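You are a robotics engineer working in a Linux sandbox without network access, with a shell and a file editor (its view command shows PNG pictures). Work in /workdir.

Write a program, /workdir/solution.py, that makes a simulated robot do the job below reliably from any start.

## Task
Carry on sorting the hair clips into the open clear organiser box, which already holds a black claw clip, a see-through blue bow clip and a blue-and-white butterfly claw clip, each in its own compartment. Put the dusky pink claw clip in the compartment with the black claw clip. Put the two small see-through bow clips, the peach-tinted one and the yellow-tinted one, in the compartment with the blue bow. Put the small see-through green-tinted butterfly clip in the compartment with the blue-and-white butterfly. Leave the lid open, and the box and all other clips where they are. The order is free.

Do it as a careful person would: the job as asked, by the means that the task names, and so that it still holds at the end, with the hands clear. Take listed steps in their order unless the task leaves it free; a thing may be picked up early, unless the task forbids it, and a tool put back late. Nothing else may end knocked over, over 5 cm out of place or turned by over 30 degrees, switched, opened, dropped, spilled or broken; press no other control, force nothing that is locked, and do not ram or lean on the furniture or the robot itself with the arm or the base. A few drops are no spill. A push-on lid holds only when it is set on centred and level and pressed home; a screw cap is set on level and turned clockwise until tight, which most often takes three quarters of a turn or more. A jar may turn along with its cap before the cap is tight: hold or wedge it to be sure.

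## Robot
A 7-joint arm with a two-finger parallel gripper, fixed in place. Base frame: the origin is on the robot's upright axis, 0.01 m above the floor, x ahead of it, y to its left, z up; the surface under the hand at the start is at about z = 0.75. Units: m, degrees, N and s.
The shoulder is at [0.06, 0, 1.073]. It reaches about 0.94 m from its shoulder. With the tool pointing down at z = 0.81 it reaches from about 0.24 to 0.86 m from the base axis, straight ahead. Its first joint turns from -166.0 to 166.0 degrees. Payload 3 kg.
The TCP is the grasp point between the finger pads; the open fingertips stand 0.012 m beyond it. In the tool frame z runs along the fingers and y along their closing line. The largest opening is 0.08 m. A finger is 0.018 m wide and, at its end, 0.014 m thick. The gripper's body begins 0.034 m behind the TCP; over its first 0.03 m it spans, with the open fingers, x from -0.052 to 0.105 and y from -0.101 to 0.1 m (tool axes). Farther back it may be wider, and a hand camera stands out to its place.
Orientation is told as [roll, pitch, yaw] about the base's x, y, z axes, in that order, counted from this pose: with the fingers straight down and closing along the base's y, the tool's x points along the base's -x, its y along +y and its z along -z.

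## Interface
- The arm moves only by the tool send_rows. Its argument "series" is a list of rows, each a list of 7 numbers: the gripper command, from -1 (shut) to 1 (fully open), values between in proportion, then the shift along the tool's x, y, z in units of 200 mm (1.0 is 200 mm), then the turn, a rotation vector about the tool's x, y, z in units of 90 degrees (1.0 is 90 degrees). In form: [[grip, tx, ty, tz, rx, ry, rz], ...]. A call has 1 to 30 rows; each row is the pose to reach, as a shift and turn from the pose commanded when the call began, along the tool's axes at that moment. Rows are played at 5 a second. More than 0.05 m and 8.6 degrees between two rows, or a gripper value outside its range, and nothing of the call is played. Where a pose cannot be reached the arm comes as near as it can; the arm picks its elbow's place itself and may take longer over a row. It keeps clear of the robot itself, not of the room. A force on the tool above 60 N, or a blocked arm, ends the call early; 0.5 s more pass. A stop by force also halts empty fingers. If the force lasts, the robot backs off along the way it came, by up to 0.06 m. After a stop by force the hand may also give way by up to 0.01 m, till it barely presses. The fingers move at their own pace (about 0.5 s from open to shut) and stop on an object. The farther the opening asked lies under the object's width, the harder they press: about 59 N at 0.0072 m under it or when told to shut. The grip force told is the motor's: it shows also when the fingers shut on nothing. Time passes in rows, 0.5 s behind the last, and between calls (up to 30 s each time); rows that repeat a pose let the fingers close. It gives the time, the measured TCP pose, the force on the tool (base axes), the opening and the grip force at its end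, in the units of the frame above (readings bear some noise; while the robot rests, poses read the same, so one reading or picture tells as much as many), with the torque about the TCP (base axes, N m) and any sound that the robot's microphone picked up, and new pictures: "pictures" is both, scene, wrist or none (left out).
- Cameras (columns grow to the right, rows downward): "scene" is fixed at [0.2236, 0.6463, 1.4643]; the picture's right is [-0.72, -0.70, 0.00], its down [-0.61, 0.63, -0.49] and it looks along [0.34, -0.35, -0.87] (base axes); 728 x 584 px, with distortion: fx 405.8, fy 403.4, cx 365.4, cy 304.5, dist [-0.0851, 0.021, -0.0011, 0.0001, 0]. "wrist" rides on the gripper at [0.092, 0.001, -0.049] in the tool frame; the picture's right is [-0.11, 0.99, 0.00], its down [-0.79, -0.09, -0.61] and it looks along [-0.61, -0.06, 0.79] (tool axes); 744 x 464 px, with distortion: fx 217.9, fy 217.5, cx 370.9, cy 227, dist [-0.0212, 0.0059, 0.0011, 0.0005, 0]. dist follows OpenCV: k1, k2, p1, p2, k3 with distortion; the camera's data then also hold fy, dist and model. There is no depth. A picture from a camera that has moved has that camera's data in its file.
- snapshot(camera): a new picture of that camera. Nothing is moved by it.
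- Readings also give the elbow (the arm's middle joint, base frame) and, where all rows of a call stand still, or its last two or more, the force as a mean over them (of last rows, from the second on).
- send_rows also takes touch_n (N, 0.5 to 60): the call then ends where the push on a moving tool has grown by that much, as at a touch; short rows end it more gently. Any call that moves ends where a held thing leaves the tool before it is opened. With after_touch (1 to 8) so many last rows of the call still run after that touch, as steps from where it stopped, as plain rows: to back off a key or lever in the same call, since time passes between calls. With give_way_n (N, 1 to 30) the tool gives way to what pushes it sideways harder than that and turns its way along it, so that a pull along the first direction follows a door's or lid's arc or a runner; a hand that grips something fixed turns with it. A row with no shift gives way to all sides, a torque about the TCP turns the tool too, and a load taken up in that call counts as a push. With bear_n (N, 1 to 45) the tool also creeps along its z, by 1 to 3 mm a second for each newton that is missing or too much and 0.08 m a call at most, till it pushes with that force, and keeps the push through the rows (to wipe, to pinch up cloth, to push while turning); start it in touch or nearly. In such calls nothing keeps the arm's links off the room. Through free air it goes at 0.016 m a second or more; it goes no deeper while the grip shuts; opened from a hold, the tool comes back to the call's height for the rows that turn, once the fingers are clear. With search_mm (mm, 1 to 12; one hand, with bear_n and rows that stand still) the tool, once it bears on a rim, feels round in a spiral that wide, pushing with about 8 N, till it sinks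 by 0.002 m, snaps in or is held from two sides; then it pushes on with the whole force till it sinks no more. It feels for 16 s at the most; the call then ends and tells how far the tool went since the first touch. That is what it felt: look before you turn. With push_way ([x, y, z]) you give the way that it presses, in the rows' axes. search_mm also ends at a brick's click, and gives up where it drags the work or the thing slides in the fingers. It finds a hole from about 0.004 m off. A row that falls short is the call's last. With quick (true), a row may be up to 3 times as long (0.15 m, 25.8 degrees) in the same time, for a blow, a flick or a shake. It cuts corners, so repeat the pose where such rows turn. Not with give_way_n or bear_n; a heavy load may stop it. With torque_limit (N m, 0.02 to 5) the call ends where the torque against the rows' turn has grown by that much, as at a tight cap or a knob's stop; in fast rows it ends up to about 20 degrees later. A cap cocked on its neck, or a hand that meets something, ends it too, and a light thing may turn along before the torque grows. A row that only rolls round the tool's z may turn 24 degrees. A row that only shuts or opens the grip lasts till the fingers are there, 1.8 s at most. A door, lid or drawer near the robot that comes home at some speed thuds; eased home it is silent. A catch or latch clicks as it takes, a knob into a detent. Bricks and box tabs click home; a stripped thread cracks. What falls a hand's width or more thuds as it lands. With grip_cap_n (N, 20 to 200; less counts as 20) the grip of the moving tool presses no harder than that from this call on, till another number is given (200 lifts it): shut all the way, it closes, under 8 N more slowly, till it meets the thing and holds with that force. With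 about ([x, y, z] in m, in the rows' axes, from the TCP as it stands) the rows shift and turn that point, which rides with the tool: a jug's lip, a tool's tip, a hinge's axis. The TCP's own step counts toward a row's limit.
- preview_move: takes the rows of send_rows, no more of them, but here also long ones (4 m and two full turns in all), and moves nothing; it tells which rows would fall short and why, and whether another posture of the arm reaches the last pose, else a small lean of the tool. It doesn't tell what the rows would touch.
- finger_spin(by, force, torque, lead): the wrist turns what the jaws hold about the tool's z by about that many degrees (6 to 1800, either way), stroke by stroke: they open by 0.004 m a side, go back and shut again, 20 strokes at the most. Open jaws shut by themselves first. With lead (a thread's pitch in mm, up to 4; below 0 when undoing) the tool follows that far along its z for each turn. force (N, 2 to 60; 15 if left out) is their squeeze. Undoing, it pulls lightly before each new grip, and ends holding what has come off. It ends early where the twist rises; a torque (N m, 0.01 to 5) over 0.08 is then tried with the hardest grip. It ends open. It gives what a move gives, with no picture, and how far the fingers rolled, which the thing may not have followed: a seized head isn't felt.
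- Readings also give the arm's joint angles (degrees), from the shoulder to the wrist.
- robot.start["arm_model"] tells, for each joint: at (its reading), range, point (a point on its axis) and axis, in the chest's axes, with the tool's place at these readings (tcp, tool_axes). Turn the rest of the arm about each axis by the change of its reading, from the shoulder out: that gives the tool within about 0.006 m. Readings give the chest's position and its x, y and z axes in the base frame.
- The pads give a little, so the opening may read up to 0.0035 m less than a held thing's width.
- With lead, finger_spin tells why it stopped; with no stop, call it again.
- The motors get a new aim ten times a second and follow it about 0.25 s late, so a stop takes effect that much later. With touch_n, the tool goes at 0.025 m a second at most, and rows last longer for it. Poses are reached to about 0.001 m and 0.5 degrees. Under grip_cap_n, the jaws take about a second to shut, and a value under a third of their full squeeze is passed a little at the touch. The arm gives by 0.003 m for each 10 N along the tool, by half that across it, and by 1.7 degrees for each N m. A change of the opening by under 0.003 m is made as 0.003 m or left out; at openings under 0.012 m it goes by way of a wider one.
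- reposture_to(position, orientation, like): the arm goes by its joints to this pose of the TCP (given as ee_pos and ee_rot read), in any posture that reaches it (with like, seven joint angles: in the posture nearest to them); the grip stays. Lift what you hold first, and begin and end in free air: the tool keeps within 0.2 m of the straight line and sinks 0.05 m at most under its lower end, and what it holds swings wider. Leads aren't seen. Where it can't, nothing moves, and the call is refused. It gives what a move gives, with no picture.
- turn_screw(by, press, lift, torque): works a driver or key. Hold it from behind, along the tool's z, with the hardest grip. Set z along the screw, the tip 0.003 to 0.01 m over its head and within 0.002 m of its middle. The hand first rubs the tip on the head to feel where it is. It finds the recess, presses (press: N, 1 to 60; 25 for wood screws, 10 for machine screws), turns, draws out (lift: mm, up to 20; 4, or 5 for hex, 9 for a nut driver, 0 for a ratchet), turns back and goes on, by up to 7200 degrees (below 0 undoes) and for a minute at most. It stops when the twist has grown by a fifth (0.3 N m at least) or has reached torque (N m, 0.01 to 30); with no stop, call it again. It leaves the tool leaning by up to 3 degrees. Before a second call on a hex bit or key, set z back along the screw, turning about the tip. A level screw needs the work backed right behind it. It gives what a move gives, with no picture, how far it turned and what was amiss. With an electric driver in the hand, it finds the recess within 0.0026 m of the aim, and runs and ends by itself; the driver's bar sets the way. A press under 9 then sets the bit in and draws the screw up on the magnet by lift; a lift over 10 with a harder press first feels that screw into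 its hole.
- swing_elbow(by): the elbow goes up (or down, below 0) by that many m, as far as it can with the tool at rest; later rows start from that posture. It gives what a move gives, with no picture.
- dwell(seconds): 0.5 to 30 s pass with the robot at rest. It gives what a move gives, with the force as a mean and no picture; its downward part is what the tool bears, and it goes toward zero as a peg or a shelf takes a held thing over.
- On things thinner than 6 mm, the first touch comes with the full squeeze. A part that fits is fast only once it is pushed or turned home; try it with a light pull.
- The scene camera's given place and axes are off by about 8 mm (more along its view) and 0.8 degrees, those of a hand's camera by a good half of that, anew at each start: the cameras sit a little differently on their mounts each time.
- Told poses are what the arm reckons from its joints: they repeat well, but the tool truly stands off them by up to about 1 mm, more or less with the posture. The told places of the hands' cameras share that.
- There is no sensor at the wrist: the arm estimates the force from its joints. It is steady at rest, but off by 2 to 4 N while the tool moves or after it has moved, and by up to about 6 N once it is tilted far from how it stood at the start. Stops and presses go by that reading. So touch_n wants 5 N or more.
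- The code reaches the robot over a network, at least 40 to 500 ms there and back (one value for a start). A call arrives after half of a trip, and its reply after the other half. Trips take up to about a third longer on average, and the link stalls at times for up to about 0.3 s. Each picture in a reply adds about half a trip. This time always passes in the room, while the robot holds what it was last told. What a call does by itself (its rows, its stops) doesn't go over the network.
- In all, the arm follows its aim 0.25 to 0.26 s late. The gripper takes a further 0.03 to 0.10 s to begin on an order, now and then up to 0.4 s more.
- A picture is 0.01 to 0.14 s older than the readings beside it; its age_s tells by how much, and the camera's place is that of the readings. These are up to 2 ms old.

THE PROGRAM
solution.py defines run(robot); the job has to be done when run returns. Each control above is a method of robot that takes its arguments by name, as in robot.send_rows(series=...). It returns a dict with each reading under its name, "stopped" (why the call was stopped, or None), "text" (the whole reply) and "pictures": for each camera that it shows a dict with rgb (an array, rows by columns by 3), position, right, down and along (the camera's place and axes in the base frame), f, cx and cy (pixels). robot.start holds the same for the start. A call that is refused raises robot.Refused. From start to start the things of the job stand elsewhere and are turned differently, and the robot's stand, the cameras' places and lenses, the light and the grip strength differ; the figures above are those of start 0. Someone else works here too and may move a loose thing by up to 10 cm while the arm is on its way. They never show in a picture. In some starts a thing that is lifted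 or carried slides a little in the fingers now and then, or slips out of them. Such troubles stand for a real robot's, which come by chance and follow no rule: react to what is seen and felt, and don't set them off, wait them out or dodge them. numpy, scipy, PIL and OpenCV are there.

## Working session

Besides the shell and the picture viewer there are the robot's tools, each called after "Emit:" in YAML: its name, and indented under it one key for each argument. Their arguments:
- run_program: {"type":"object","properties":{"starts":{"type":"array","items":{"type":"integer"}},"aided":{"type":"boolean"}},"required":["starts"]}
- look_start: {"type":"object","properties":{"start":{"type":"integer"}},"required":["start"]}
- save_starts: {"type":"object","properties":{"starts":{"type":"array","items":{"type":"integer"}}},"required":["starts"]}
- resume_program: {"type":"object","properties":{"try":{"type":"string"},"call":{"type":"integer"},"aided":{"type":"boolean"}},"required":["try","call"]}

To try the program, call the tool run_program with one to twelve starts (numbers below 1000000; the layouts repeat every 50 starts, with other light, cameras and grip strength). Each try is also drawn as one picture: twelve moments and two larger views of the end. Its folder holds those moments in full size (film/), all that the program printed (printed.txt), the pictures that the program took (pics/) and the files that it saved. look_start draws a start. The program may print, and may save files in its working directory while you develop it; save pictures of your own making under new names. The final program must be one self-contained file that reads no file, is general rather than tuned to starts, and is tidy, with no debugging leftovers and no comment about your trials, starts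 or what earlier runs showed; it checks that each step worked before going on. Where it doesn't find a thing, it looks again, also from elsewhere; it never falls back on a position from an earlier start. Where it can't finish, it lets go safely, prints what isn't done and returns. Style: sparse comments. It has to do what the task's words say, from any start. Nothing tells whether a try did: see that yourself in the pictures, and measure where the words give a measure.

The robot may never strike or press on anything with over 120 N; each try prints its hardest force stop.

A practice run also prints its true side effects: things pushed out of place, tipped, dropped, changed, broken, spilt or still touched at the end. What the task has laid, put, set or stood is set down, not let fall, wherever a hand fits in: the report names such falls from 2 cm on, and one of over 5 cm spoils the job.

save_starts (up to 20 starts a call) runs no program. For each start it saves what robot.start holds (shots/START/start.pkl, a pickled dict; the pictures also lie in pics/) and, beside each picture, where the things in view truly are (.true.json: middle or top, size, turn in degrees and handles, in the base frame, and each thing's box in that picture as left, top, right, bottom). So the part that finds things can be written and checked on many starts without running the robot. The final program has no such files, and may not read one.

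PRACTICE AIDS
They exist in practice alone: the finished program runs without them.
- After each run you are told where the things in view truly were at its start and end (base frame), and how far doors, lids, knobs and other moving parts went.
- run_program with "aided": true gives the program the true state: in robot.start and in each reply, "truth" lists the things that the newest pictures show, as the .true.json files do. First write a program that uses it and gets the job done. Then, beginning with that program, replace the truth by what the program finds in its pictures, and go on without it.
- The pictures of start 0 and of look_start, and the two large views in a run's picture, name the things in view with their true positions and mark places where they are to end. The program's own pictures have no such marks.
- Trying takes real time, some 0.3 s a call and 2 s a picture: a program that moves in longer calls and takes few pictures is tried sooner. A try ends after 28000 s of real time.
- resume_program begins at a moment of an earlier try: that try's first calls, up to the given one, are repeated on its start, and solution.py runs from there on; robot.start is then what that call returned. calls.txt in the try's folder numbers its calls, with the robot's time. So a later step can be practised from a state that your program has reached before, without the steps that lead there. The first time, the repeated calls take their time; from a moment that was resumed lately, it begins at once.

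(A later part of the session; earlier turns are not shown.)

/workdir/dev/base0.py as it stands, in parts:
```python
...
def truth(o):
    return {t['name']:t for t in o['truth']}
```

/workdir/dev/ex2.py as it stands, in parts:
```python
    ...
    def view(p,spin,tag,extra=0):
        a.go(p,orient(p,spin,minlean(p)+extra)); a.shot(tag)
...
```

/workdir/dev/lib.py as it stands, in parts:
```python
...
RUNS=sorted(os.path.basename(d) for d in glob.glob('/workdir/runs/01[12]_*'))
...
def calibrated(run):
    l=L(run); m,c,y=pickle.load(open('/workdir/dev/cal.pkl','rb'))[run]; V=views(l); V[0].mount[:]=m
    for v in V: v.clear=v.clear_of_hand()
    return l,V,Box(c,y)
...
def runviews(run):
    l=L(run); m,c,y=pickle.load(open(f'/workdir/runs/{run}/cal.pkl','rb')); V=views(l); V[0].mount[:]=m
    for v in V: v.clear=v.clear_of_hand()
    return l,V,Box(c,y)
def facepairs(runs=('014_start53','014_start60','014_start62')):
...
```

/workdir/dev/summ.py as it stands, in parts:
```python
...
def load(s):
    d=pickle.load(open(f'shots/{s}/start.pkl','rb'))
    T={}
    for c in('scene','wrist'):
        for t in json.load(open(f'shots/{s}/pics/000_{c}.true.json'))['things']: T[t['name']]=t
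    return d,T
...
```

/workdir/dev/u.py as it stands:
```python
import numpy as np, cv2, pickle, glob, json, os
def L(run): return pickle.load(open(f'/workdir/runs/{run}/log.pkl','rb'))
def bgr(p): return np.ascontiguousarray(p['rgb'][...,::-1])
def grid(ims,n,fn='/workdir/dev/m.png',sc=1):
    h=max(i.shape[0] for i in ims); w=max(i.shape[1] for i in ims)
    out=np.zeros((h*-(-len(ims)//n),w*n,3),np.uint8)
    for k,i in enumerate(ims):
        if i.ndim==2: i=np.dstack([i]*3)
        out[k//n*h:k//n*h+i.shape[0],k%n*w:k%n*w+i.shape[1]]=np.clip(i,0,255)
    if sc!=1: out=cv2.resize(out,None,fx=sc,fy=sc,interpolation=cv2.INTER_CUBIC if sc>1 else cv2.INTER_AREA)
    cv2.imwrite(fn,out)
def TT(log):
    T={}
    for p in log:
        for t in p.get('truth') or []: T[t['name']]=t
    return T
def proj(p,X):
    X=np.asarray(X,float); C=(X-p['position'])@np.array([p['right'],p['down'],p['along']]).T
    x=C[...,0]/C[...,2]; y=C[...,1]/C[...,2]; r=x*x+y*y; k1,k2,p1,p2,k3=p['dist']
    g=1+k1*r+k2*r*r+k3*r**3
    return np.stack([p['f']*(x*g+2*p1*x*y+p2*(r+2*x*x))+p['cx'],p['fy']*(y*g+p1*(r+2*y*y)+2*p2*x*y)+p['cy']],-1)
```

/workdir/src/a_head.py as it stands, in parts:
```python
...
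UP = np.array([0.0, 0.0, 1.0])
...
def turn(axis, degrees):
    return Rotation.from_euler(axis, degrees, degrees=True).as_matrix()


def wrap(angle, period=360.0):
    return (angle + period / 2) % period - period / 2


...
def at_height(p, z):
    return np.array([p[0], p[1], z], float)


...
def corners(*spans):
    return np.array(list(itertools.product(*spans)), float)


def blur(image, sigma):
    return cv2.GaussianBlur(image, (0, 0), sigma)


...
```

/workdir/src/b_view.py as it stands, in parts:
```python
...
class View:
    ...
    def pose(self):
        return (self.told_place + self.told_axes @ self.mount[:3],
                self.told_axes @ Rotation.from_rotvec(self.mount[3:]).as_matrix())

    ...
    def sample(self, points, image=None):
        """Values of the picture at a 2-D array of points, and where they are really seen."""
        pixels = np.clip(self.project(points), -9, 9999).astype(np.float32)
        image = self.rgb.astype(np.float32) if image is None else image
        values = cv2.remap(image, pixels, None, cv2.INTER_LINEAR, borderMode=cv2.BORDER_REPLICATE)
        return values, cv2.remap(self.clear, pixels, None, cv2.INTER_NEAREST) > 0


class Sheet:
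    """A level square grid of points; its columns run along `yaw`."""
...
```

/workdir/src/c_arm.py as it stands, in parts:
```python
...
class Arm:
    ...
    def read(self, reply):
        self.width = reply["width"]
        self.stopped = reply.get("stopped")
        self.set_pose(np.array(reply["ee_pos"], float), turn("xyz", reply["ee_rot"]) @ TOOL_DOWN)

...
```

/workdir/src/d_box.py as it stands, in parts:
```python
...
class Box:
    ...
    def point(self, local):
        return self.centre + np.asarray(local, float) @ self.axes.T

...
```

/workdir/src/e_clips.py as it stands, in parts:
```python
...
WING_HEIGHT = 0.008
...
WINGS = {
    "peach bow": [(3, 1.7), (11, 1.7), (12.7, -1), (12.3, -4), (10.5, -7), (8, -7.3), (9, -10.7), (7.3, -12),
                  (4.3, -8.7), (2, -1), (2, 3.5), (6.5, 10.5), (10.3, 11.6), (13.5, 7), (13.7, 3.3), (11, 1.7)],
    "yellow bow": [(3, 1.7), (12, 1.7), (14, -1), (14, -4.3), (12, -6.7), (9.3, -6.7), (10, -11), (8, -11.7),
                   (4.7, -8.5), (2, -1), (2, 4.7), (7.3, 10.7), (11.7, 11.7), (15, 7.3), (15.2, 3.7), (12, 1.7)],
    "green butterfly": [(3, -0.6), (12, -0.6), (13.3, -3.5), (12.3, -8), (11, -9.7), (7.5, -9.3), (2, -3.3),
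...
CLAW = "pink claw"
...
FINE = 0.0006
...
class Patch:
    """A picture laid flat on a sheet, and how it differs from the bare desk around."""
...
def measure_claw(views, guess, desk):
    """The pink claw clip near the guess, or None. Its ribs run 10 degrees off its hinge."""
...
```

```bash
cd /workdir/dev && cat > m2.py <<'E'
from lib import *
TINTS = {"peach bow": (0.96, -0.28), "yellow bow": (0.3, -0.95), "green butterfly": (-0.69, -0.72)}
BAR = corners((-0.0125, 0.0125), (-0.003, 0.003), (-0.008, -0.0025))
FACES = {"upright": (0, 0.008), "tilted": (-43, 0.0085), "flipped": (176, 0.002)}
REACH=36
def wing_maps(view, sheet):
    flat, seen = view.sample(sheet.points())
    logs = np.log(flat + 8); mm=.001/sheet.step
    red, green, blue = np.moveaxis(blur(logs, 1.0*mm) - blur(logs, 5*mm), -1, 0)
    tint = np.dstack([2.5 * (red - green), blue - (red + green) / 2])
    tint /= np.hypot(np.linalg.norm(tint, axis=-1, keepdims=True), 0.15)
    lines = np.tanh((blur(logs.mean(-1), 0.4 * mm) - blur(logs.mean(-1), 1.5 * mm)) / 0.04)
    return np.dstack([lines, tint]) * seen[..., None]

def wing_pattern(name, face, yaw, sight):
    roll, height = FACES[face]
    axes = turn("xz", (roll, yaw))
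    def cells(points):
        points = points @ axes.T + (height - WING_HEIGHT) * UP
        return np.int32(np.round(16 * (REACH + (points - points[:, 2:] * sight / sight[2])[:, :2] / FINE)))
    wings = [cells(np.pad(WINGS[name], ((0, 0), (0, 1))) * [0.001 * side, 0.001, 0]) for side in (-1, 1)]
    inside, edge, bar = np.zeros((3, 2 * REACH + 1, 2 * REACH + 1), np.uint8)
    cv2.fillPoly(inside, wings, 255, cv2.LINE_AA, 4)
    cv2.polylines(edge, wings, False, 255, 2, cv2.LINE_AA, 4)
    cv2.fillConvexPoly(bar, cv2.convexHull(cells(BAR)), 255, cv2.LINE_AA, 4)
    inside, edge, bar = np.float32([inside, edge, bar]) / 255
    lines = np.maximum(0.4 * inside, edge)
    lines = blur(lines, 0.8) - blur(lines, 2.5)
    if face == "flipped":
        lines *= 1 - cv2.dilate(bar, None)
    else:
        bar *= 1 - 0.6 * inside
    return lines, (blur(bar, 1.7) - cv2.blur(bar, (27, 27)))[..., None] * np.float32(TINTS[name])

def match_all(views, guess, desk, names, half=0.052):
    sheet = Sheet(at_height(guess, desk + WING_HEIGHT), half, FINE)
    maps = [wing_maps(view, sheet) for view in views]
    maps = [np.dstack([m[..., 0] for m in maps]), np.dstack([m[..., 1:] for m in maps])]
    disc = np.float32(np.hypot(*(np.indices((2*REACH+1,)*2) - REACH)) < 0.018 / FINE)
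    norms = [np.sqrt(cv2.matchTemplate((m ** 2).sum(-1), disc, cv2.TM_CCORR) + 20) for m in maps]
    out = {}
    for name, face in itertools.product(names, FACES):
        best = (-9,)
        for yaw in range(0, 360, 6):
            patterns = [np.dstack(p) for p in zip(*(wing_pattern(name, face, yaw, view.pose()[0] - sheet.centre) for view in views))]
            a, b = (cv2.matchTemplate(m, p / np.linalg.norm(p), cv2.TM_CCORR) / n for m, p, n in zip(maps, patterns, norms))
            _, top, _, cell = cv2.minMaxLoc(a + 0.4 * b)
            if top > best[0]: best = (top, a[cell[::-1]], b[cell[::-1]], sheet.point(np.add(cell, REACH)), yaw)
        out[name, face] = best
    return out
def cases():
    for run in RUNS:
        l,V,b=calibrated(run)
        for n in ['peach bow','yellow bow','green butterfly','clear shell','silver bow','pink bear','lilac flower',CLAW]:
            W=[v for v in V if v.tag==n]; t=W[0].truth.get(n+' hair clip') or TT(l)[n+' hair clip']
            yield run[9:],n,t,[W[0],W[-1]],b.centre[2]
    for run,k,name,t,vs,box in facepairs():
        if name!=CLAW: yield run[9:],name,t,vs,box.centre[2]
    l,V,b=runviews('013_start13')
    yield '13b','yellow bow',V[42].truth['yellow bow hair clip'],V[42:44],b.centre[2]
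    for k in (58,75,77,79,81,90):
        yield '13b','other%d'%k,dict(centre=V[k].tcp,tilt=0,yaw=0),V[k:k+2],b.centre[2]
if __name__=='__main__':
    import time
    cv2.setNumThreads(1)
    C=list(cases())
    def job(i):
        run,n,t,vs,z=C[i]; return run,n,t,match_all(vs,np.array(t['centre']),z,WINGS)
    t0=time.time(); job(0); print(time.time()-t0,len(C),flush=True)
    from multiprocessing import Pool
    pickle.dump(Pool(2).map(job,range(len(C))),open('m2.pkl','wb'))
E
cat > m2s.py <<'E'
from lib import *
R=pickle.load(open('m2.pkl','rb')); neg=[]; up=collections.defaultdict(list)
for run,n,t,o in R:
    key=max(o,key=lambda k:o[k][0]); b=o[key]
    if n not in WINGS: neg.append((round(b[0],2),round(float(b[1]),2),round(float(b[2]),2),run,n[:7],key[0][:3],key[1][:2])); continue
    face='upright' if t['tilt']<10 else 'tilted' if t['tilt']<100 else 'flipped'
    wrongname=max(v[0] for k,v in o.items() if k[0]!=n); wrongface=max(v[0] for k,v in o.items() if k[0]==n and k[1]!=face); g=o[n,face]
    e=(g[3]-t['centre'])@turn('z',t['yaw'])*1e3
    row=(g[0],g[1],g[2],g[0]-wrongname,g[0]-wrongface,e[0],e[1],wrap(g[4]-t['yaw']))
    if face=='upright' and run!='60': up[n].append(row)
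    else: print(run,n[:5],face[:4],'%.2f (%.2f %.2f) dn %.2f df %.2f e %.0f %.0f %.0f'%row)
np.set_printoptions(precision=2,suppress=True,linewidth=150)
for n in up: print(n,np.min(up[n],0),np.max(up[n],0))
print(sorted(neg)[::-1][:14]); print(sorted(neg,key=lambda r:-r[1])[:4])
E
timeout 560 python3 m2.py && python3 m2s.py
```

```text
3.314642906188965 157
53 peach flip 0.61 (0.27 0.85) dn 0.28 df 0.27 e -0 -1 4
53 peach flip 0.61 (0.26 0.88) dn 0.27 df 0.29 e 0 -1 4
53 yello flip 0.51 (0.17 0.86) dn 0.13 df 0.19 e -0 -2 3
53 yello flip 0.55 (0.21 0.85) dn 0.10 df 0.21 e -0 -0 -2
60 peach upri 0.50 (0.28 0.55) dn 0.16 df 0.11 e 0 1 0
60 peach flip 0.64 (0.33 0.78) dn 0.27 df 0.26 e 0 0 -1
60 peach flip 0.55 (0.22 0.83) dn 0.21 df 0.21 e -1 -0 -1
60 peach flip 0.55 (0.23 0.80) dn 0.20 df 0.23 e -1 -1 7
60 peach flip 0.61 (0.27 0.84) dn 0.22 df 0.29 e -1 -0 4
60 yello upri 0.54 (0.45 0.23) dn 0.20 df 0.25 e -1 0 1
60 yello flip 0.45 (0.14 0.77) dn -0.04 df 0.18 e -0 -1 -1
60 yello flip 0.40 (0.09 0.76) dn 0.06 df 0.12 e -1 -0 -2
60 yello tilt 0.59 (0.36 0.57) dn 0.18 df 0.34 e -0 1 -1
60 yello flip 0.54 (0.19 0.86) dn 0.17 df 0.17 e 0 -1 4
60 green upri 0.46 (0.30 0.40) dn 0.21 df 0.14 e -0 0 -1
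60 green flip 0.45 (0.17 0.71) dn 0.15 df 0.13 e -1 -1 3
60 green flip 0.41 (0.14 0.69) dn 0.17 df 0.11 e -1 -0 0
60 green tilt 0.41 (0.19 0.54) dn 0.15 df 0.14 e 0 0 2
60 green tilt 0.46 (0.21 0.63) dn 0.19 df 0.15 e 0 -1 -1
62 peach tilt 0.51 (0.26 0.64) dn 0.18 df 0.19 e -1 0 1
62 peach tilt 0.51 (0.26 0.62) dn 0.17 df 0.17 e 0 0 -1
62 yello tilt 0.51 (0.25 0.65) dn 0.09 df 0.19 e 1 -0 5
62 yello tilt 0.68 (0.37 0.76) dn 0.16 df 0.35 e 1 1 2
62 yello tilt 0.66 (0.38 0.70) dn 0.15 df 0.30 e -0 1 4
62 green tilt 0.44 (0.22 0.56) dn -0.00 df 0.17 e 0 -1 2
62 green tilt 0.50 (0.29 0.53) dn 0.06 df 0.21 e 0 -1 2
13b yello flip 0.33 (0.12 0.51) dn 0.05 df 0.06 e -3 -2 -3
peach bow [ 0.39  0.2   0.39  0.12  0.05 -0.84 -0.54 -3.  ] [0.68 0.48 0.58 0.32 0.29 1.08 1.67 2.  ]
yellow bow [ 0.53  0.34  0.23  0.11  0.18 -0.82 -1.34 -2.  ] [0.86 0.65 0.55 0.37 0.44 0.41 0.84 3.  ]
green butterfly [ 0.36  0.27  0.24  0.11  0.11 -0.67 -2.65 -3.  ] [0.7  0.51 0.53 0.35 0.37 6.75 0.72 3.  ]
[(0.37, 0.1, 0.67, '4', 'silver ', 'pea', 'fl'), (0.36, 0.11, 0.62, '0', 'silver ', 'pea', 'ti'), (0.34, 0.09, 0.64, '14', 'silver ', 'pea', 'fl'), (0.34, 0.09, 0.61, '22', 'silver ', 'pea', 'ti'), (0.33, 0.15, 0.45, '19', 'silver ', 'pea', 'ti'), (0.33, 0.11, 0.54, '12', 'silver ', 'pea', 'ti'), (0.32, 0.14, 0.44, '12', 'clear s', 'pea', 'up'), (0.32, 0.14, 0.43, '18', 'silver ', 'yel', 'ti'), (0.32, 0.12, 0.5, '13b', 'other79', 'pea', 'ti'), (0.32, 0.1, 0.55, '26', 'silver ', 'pea', 'ti'), (0.31, 0.19, 0.29, '15', 'lilac f', 'pea', 'fl'), (0.31, 0.08, 0.56, '28', 'silver ', 'pea', 'ti'), (0.3, 0.21, 0.2, '0', 'pink be', 'pea', 'up'), (0.3, 0.19, 0.27, '12', 'lilac f', 'gre', 'ti')]
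[(0.25, 0.26, -0.04, '18', 'clear s', 'pea', 'up'), (0.29, 0.25, 0.12, '28', 'clear s', 'pea', 'up'), (0.26, 0.24, 0.05, '13', 'clear s', 'gre', 'fl'), (0.26, 0.24, 0.06, '21', 'clear s', 'yel', 'up')]
```

```bash
cd /workdir/dev && python3 - <<'E'
s=open('m2.py').read()
s=s.replace('TINTS = {"peach bow": (0.96, -0.28), "yellow bow": (0.3, -0.95), "green butterfly": (-0.69, -0.72)}',
 'TINTS = {"peach bow": [(0.41, -0.145), (0.19, -0.03)], "yellow bow": [(0.22, -0.8), (0.06, -0.05)], "green butterfly": [(-0.18, -0.2), (-0.065, -0.06)]}')
s=s.replace('''    red, green, blue = np.moveaxis(blur(logs, 1.0*mm) - blur(logs, 5*mm), -1, 0)
    tint = np.dstack([2.5 * (red - green), blue - (red + green) / 2])
    tint /= np.hypot(np.linalg.norm(tint, axis=-1, keepdims=True), 0.15)
    lines = np.tanh((blur(logs.mean(-1), 0.4 * mm) - blur(logs.mean(-1), 1.5 * mm)) / 0.04)
    return np.dstack([lines, tint]) * seen[..., None]
''','''    p=Patch(view,sheet)
    return np.dstack([np.tanh(p.lines/.04), soften(np.dstack([2.5*p.red,p.blue])), p.light]) * seen[..., None]
def soften(t): return t/np.sqrt((t*t).sum(-1,keepdims=True)+.09)
''')
s=s.replace('''    else:
        bar *= 1 - 0.6 * inside
    return lines, (blur(bar, 1.7) - cv2.blur(bar, (27, 27)))[..., None] * np.float32(TINTS[name])
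''','''    cover = inside * (face != "flipped")
    return lines, soften(blur(np.dstack([bar * (1 - cover), bar * cover]), 2.2) @ np.float32(TINTS[name])), inside*(1-cv2.dilate(bar,None,iterations=3))
''')
s=s.replace("    maps = [np.dstack([m[..., 0] for m in maps]), np.dstack([m[..., 1:] for m in maps])]","    full=np.array(maps); maps = [np.dstack([m[..., 0] for m in maps]), np.dstack([m[..., 1:3] for m in maps])]")
s=s.replace('''            a, b = (cv2.matchTemplate(m, p / np.linalg.norm(p), cv2.TM_CCORR) / n for m, p, n in zip(maps, patterns, norms))
''','''            a, b = (cv2.matchTemplate(m, p, cv2.TM_CCORR) for m, p in zip(maps, patterns))
            a /= norms[0]*np.linalg.norm(patterns[0]); b *= 2/(norms[1]**2+(patterns[1]**2).sum())
''')
s=s.replace('''sheet.point(np.add(cell, REACH)), yaw)
        out[name, face] = best''','''sheet.point(np.add(cell, REACH)), yaw, full[:,cell[1]:cell[1]+73,cell[0]:cell[0]+73].astype(np.float16), [p.astype(np.float16) for p in patterns])
        out[name, face] = best''')
open('m2.py','w').write(s)
E
timeout 570 python3 m2.py && python3 m2s.py
```

```text
4.4521496295928955 157
53 peach flip 0.64 (0.27 0.92) dn 0.33 df 0.17 e -0 -1 4
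53 peach flip 0.63 (0.26 0.93) dn 0.31 df 0.17 e 0 -1 4
53 yello flip 0.55 (0.17 0.95) dn 0.14 df 0.15 e -0 -2 3
53 yello flip 0.59 (0.21 0.95) dn 0.09 df 0.16 e -0 -0 -2
60 peach upri 0.59 (0.28 0.78) dn 0.25 df 0.14 e 0 1 0
60 peach flip 0.69 (0.33 0.90) dn 0.33 df 0.20 e 0 0 -1
60 peach flip 0.59 (0.23 0.89) dn 0.27 df 0.13 e -1 0 -1
60 peach flip 0.59 (0.23 0.91) dn 0.27 df 0.15 e -1 -0 1
60 peach flip 0.64 (0.27 0.91) dn 0.28 df 0.18 e -1 -0 4
60 yello upri 0.58 (0.45 0.34) dn 0.13 df 0.27 e -1 0 1
60 yello flip 0.50 (0.14 0.90) dn -0.05 df 0.11 e -0 -1 -1
60 yello flip 0.47 (0.13 0.84) dn 0.08 df 0.09 e -3 -3 -14
60 yello tilt 0.59 (0.36 0.57) dn 0.13 df 0.28 e -0 1 -1
60 yello flip 0.57 (0.19 0.93) dn 0.13 df 0.15 e 0 -1 4
60 green upri 0.53 (0.30 0.56) dn 0.30 df 0.15 e -0 0 -1
60 green flip 0.50 (0.17 0.83) dn 0.21 df 0.11 e -1 -1 3
60 green flip 0.47 (0.14 0.83) dn 0.23 df 0.08 e -1 -0 0
60 green tilt 0.47 (0.19 0.68) dn 0.23 df 0.12 e 0 0 2
60 green tilt 0.48 (0.21 0.69) dn 0.24 df 0.15 e 0 -1 -1
62 peach tilt 0.57 (0.26 0.79) dn 0.24 df 0.10 e -1 0 1
62 peach tilt 0.56 (0.26 0.76) dn 0.25 df 0.07 e 0 0 -1
62 yello tilt 0.56 (0.25 0.77) dn 0.05 df 0.18 e 1 -0 5
62 yello tilt 0.67 (0.37 0.75) dn 0.12 df 0.31 e 1 1 2
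62 yello tilt 0.68 (0.38 0.73) dn 0.10 df 0.29 e -0 1 4
62 green tilt 0.45 (0.22 0.58) dn 0.06 df 0.10 e 0 -1 2
62 green tilt 0.51 (0.29 0.56) dn 0.12 df 0.16 e 0 -1 2
13b yello flip 0.45 (0.12 0.81) dn 0.08 df 0.08 e -3 -2 -3
peach bow [ 0.54  0.22  0.74  0.19  0.09 -0.84 -0.54 -3.  ] [0.82 0.48 0.86 0.41 0.31 1.08 1.67 2.  ]
yellow bow [ 0.56  0.36  0.3   0.09  0.21 -0.82 -1.34 -2.  ] [0.89 0.65 0.61 0.28 0.47 0.54 0.59 3.  ]
green butterfly [ 0.37  0.27  0.25  0.14  0.1  -0.67 -2.65 -3.  ] [0.75 0.51 0.73 0.46 0.38 6.75 0.72 3.  ]
[(0.43, 0.16, 0.7, '0', 'pink be', 'pea', 'ti'), (0.43, 0.16, 0.66, '19', 'pink be', 'pea', 'ti'), (0.43, 0.14, 0.72, '0', 'lilac f', 'pea', 'ti'), (0.42, 0.17, 0.61, '13', 'silver ', 'pea', 'ti'), (0.42, 0.13, 0.72, '22', 'silver ', 'pea', 'up'), (0.41, 0.17, 0.6, '26', 'pink be', 'pea', 'ti'), (0.41, 0.15, 0.66, '14', 'pink be', 'pea', 'fl'), (0.41, 0.14, 0.68, '21', 'pink be', 'pea', 'fl'), (0.41, 0.14, 0.66, '15', 'pink be', 'pea', 'fl'), (0.41, 0.13, 0.7, '13', 'pink be', 'pea', 'ti'), (0.41, 0.12, 0.72, '21', 'lilac f', 'pea', 'ti'), (0.4, 0.19, 0.53, '4', 'silver ', 'pea', 'fl'), (0.4, 0.17, 0.56, '4', 'pink be', 'pea', 'ti'), (0.4, 0.15, 0.63, '22', 'pink be', 'pea', 'ti')]
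[(0.23, 0.25, -0.04, '28', 'clear s', 'pea', 'up'), (0.26, 0.24, 0.04, '13', 'clear s', 'gre', 'fl'), (0.25, 0.24, 0.01, '0', 'clear s', 'yel', 'fl'), (0.25, 0.24, 0.03, '18', 'clear s', 'gre', 'up')]
```

```bash
cd /workdir/dev && cat > m2t.py <<'E'
from lib import *
R=pickle.load(open('m2.pkl','rb')); P=[];N=[]
def feats(b):
    W=np.float32(b[5]); m=np.moveaxis(np.float32(b[6][2]),-1,0); w=lambda x:(x*m).sum()/m.sum()
    T=np.float32(b[6][1]); I=np.dstack([W[0,...,1:3],W[1,...,1:3]]); 
    hp=lambda x:x-blur(x,6)
    near=np.hypot(*(np.indices((73,73))-36))<30
    T2,I2=hp(T)[near],hp(I)[near]
    return [b[0],b[1],b[2],w(np.linalg.norm(W[...,1:3],axis=-1)),w(np.abs(W[...,3])),w(np.abs(W[...,3]+.07)>.3),2*(T2*I2).sum()/((T2**2).sum()+(I2**2).sum())]
for run,n,t,o in R:
    if n in WINGS:
        face='upright' if t['tilt']<10 else 'tilted' if t['tilt']<100 else 'flipped'
        P.append((feats(o[n,face]),run,n[:5],face[:2]))
    else:
        k=max(o,key=lambda k:o[k][0]); N.append((feats(o[k]),run,n[:5],k[0][:3]+k[1][:2]))
np.set_printoptions(precision=2,suppress=True,linewidth=150)
print('pos');print(np.percentile([p[0] for p in P],[0,5,50,95,100],axis=0))
print('neg>.33');print(np.percentile([p[0] for p in N if p[0][0]>.33],[0,5,50,95,100],axis=0))
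for p in sorted(P,key=lambda p:p[0][0]-p[0][3])[:7]: print(np.array(p[0]),p[1:])
for p in sorted(N,key=lambda p:-p[0][0]+p[0][3])[:9]: print(np.array(p[0]),p[1:])
E
python3 m2t.py
```

```text
pos
[[0.37 0.12 0.25 0.06 0.03 0.   0.11]
 [0.47 0.17 0.44 0.07 0.04 0.   0.18]
 [0.65 0.37 0.69 0.11 0.07 0.   0.41]
 [0.77 0.52 0.92 0.18 0.15 0.03 0.77]
 [0.89 0.65 0.95 0.21 0.19 0.14 0.85]]
neg>.33
[[ 0.33  0.11  0.38  0.09  0.07  0.   -0.05]
 [ 0.34  0.12  0.45  0.12  0.11  0.01 -0.01]
 [ 0.38  0.15  0.57  0.28  0.28  0.37  0.14]
 [ 0.42  0.18  0.71  0.66  0.53  0.74  0.39]
 [ 0.43  0.21  0.72  0.81  0.74  0.94  0.46]]
[0.37 0.27 0.25 0.07 0.03 0.   0.17] ('12', 'green', 'up')
[0.45 0.12 0.81 0.11 0.18 0.05 0.44] ('13b', 'yello', 'fl')
[0.47 0.13 0.84 0.12 0.19 0.13 0.47] ('60', 'yello', 'fl')
[0.45 0.22 0.58 0.09 0.07 0.   0.41] ('62', 'green', 'ti')
[0.47 0.14 0.83 0.1  0.13 0.03 0.6 ] ('60', 'green', 'fl')
[0.47 0.19 0.68 0.09 0.06 0.   0.41] ('60', 'green', 'ti')
[0.5  0.14 0.9  0.12 0.13 0.02 0.65] ('60', 'yello', 'fl')
[0.38 0.13 0.64 0.1  0.15 0.09 0.3 ] ('21', 'silve', 'peati')
[0.36 0.17 0.48 0.09 0.12 0.05 0.18] ('28', 'silve', 'peaup')
[0.42 0.13 0.72 0.16 0.16 0.12 0.41] ('22', 'silve', 'peaup')
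[0.43 0.16 0.66 0.17 0.28 0.41 0.13] ('19', 'pink ', 'peati')
[0.38 0.16 0.55 0.14 0.14 0.1  0.15] ('0', 'silve', 'peaup')
[0.37 0.18 0.45 0.13 0.16 0.15 0.19] ('13', 'pink ', 'peati')
[0.35 0.14 0.54 0.12 0.16 0.1  0.35] ('15', 'silve', 'peaup')
[0.33 0.14 0.48 0.1  0.23 0.28 0.38] ('12', 'clear', 'peaup')
[0.38 0.13 0.62 0.15 0.11 0.06 0.41] ('12', 'silve', 'peaup')
```

```bash
cd /workdir/dev && cat > m2u.py <<'E'
from lib import *
exec(open('m2t.py').read().split('for run,n,t,o in R')[0])
for name in WINGS:
    N=sorted([(round(float(f[0]-.3*f[5]),2),run,n[:5],k[1][:2]) for run,n,t,o in R if n not in WINGS for k in o if k[0]==name for f in [feats(o[k])]])[::-1][:5]
    P=sorted([(round(float(f[0]-.3*f[5]),2),run,t['tilt']) for run,n,t,o in R if n==name for f in [feats(o[n,'upright' if t['tilt']<10 else 'tilted' if t['tilt']<100 else 'flipped'])]])[:5]
    print(name,N,P)
for run in RUNS[::2]:
    l,V,b=calibrated(run); o=run[9:]
    for n in [CLAW,'pink bear','lilac flower']:
        W=[v for v in V if v.tag==n]; W=[W[0],W[-1]]; t=W[0].truth.get(n+' hair clip') or TT(l)[n+' hair clip']
        c=measure_claw(W,np.array(t['centre']),b.centre[2])
        ps=[Patch(v,Sheet(at_height(t['centre'],b.centre[2]+.014),.075,.001)) for v in W]
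        o+=' | %s '%(c is not None)+' '.join('%.2f'%np.median([getattr(p,a)[67:84,67:84] for p in ps]) for a in('red','blue','light'))
    print(o)
for run,k,name,t,W,b in facepairs():
    if name==CLAW:
        ps=[Patch(v,Sheet(at_height(t['centre'],b.centre[2]+.014),.075,.001)) for v in W]
        print(run[9:],t['tilt'],' '.join('%.2f'%np.median([getattr(p,a)[67:84,67:84] for p in ps]) for a in('red','blue','light')),end=' | ')
print({n:t['size'] for n,t in TT(l).items() if 'pink' in n and 'size' in t and 'jaw' not in n})
E
python3 m2u.py
```

```text
peach bow [(0.41, '26', 'pink ', 'ti'), (0.41, '15', 'pink ', 'fl'), (0.4, '0', 'lilac', 'up'), (0.39, '13b', 'other', 'ti'), (0.38, '22', 'silve', 'up')] [(0.54, '19', 0), (0.56, '62', 44), (0.57, '62', 44), (0.59, '60', 0), (0.59, '60', 177)]
yellow bow [(0.34, '25', 'pink ', 'up'), (0.33, '4', 'silve', 'up'), (0.33, '26', 'silve', 'up'), (0.31, '19', 'pink ', 'up'), (0.31, '13b', 'other', 'up')] [(0.43, '13b', 164), (0.43, '60', 171), (0.49, '60', 171), (0.52, '62', 44), (0.54, '53', 171)]
green butterfly [(0.36, '19', 'lilac', 'fl'), (0.35, '19', 'pink ', 'ti'), (0.34, '19', 'lilac', 'up'), (0.33, '19', 'pink ', 'fl'), (0.32, '21', 'pink ', 'up')] [(0.37, '12', 0), (0.45, '62', 41), (0.46, '60', 177), (0.47, '60', 41), (0.48, '60', 41)]
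13 | True 0.30 -0.17 -0.43 | False 0.04 0.03 0.05 | False 0.03 0.13 0.13
0 | True 0.29 -0.16 -0.39 | False 0.06 0.02 0.05 | False 0.04 0.12 0.20
14 | True 0.27 -0.13 -0.27 | False 0.06 0.04 0.12 | False 0.03 0.15 0.27
18 | True 0.22 -0.21 -0.37 | False 0.04 0.02 0.23 | False 0.02 0.12 0.29
22 | True 0.28 -0.12 -0.30 | False 0.09 0.03 0.12 | False 0.05 0.15 0.35
26 | True 0.33 -0.23 -0.58 | False 0.07 0.03 0.04 | False 0.03 0.12 0.07
4 | True 0.28 -0.13 -0.34 | False 0.03 0.03 0.05 | True 0.02 0.13 0.18
53 104 0.26 -0.18 -0.56 | 53 137 0.24 -0.19 -0.68 | 53 104 0.25 -0.18 -0.50 | 53 104 0.25 -0.17 -0.64 | 53 104 0.25 -0.17 -0.67 | 60 104 0.24 -0.14 -0.33 | 60 105 0.23 -0.12 -0.25 | 60 104 0.23 -0.13 -0.38 | 62 104 0.30 -0.14 -0.36 | 62 61 0.30 -0.14 -0.47 | 62 117 0.27 -0.14 -0.47 | 62 104 0.27 -0.13 -0.33 | 62 104 0.28 -0.12 -0.28 | {'pink claw hair clip': [0.037, 0.016, 0.032], 'pink bear hair clip': [0.028, 0.018, 0.012], 'long pale pink hair clip': [0.07, 0.012, 0.009], 'pink plush hair clip': [0.056, 0.018, 0.006], 'pink flat hair clip': [0.064, 0.021, 0.002]}
```

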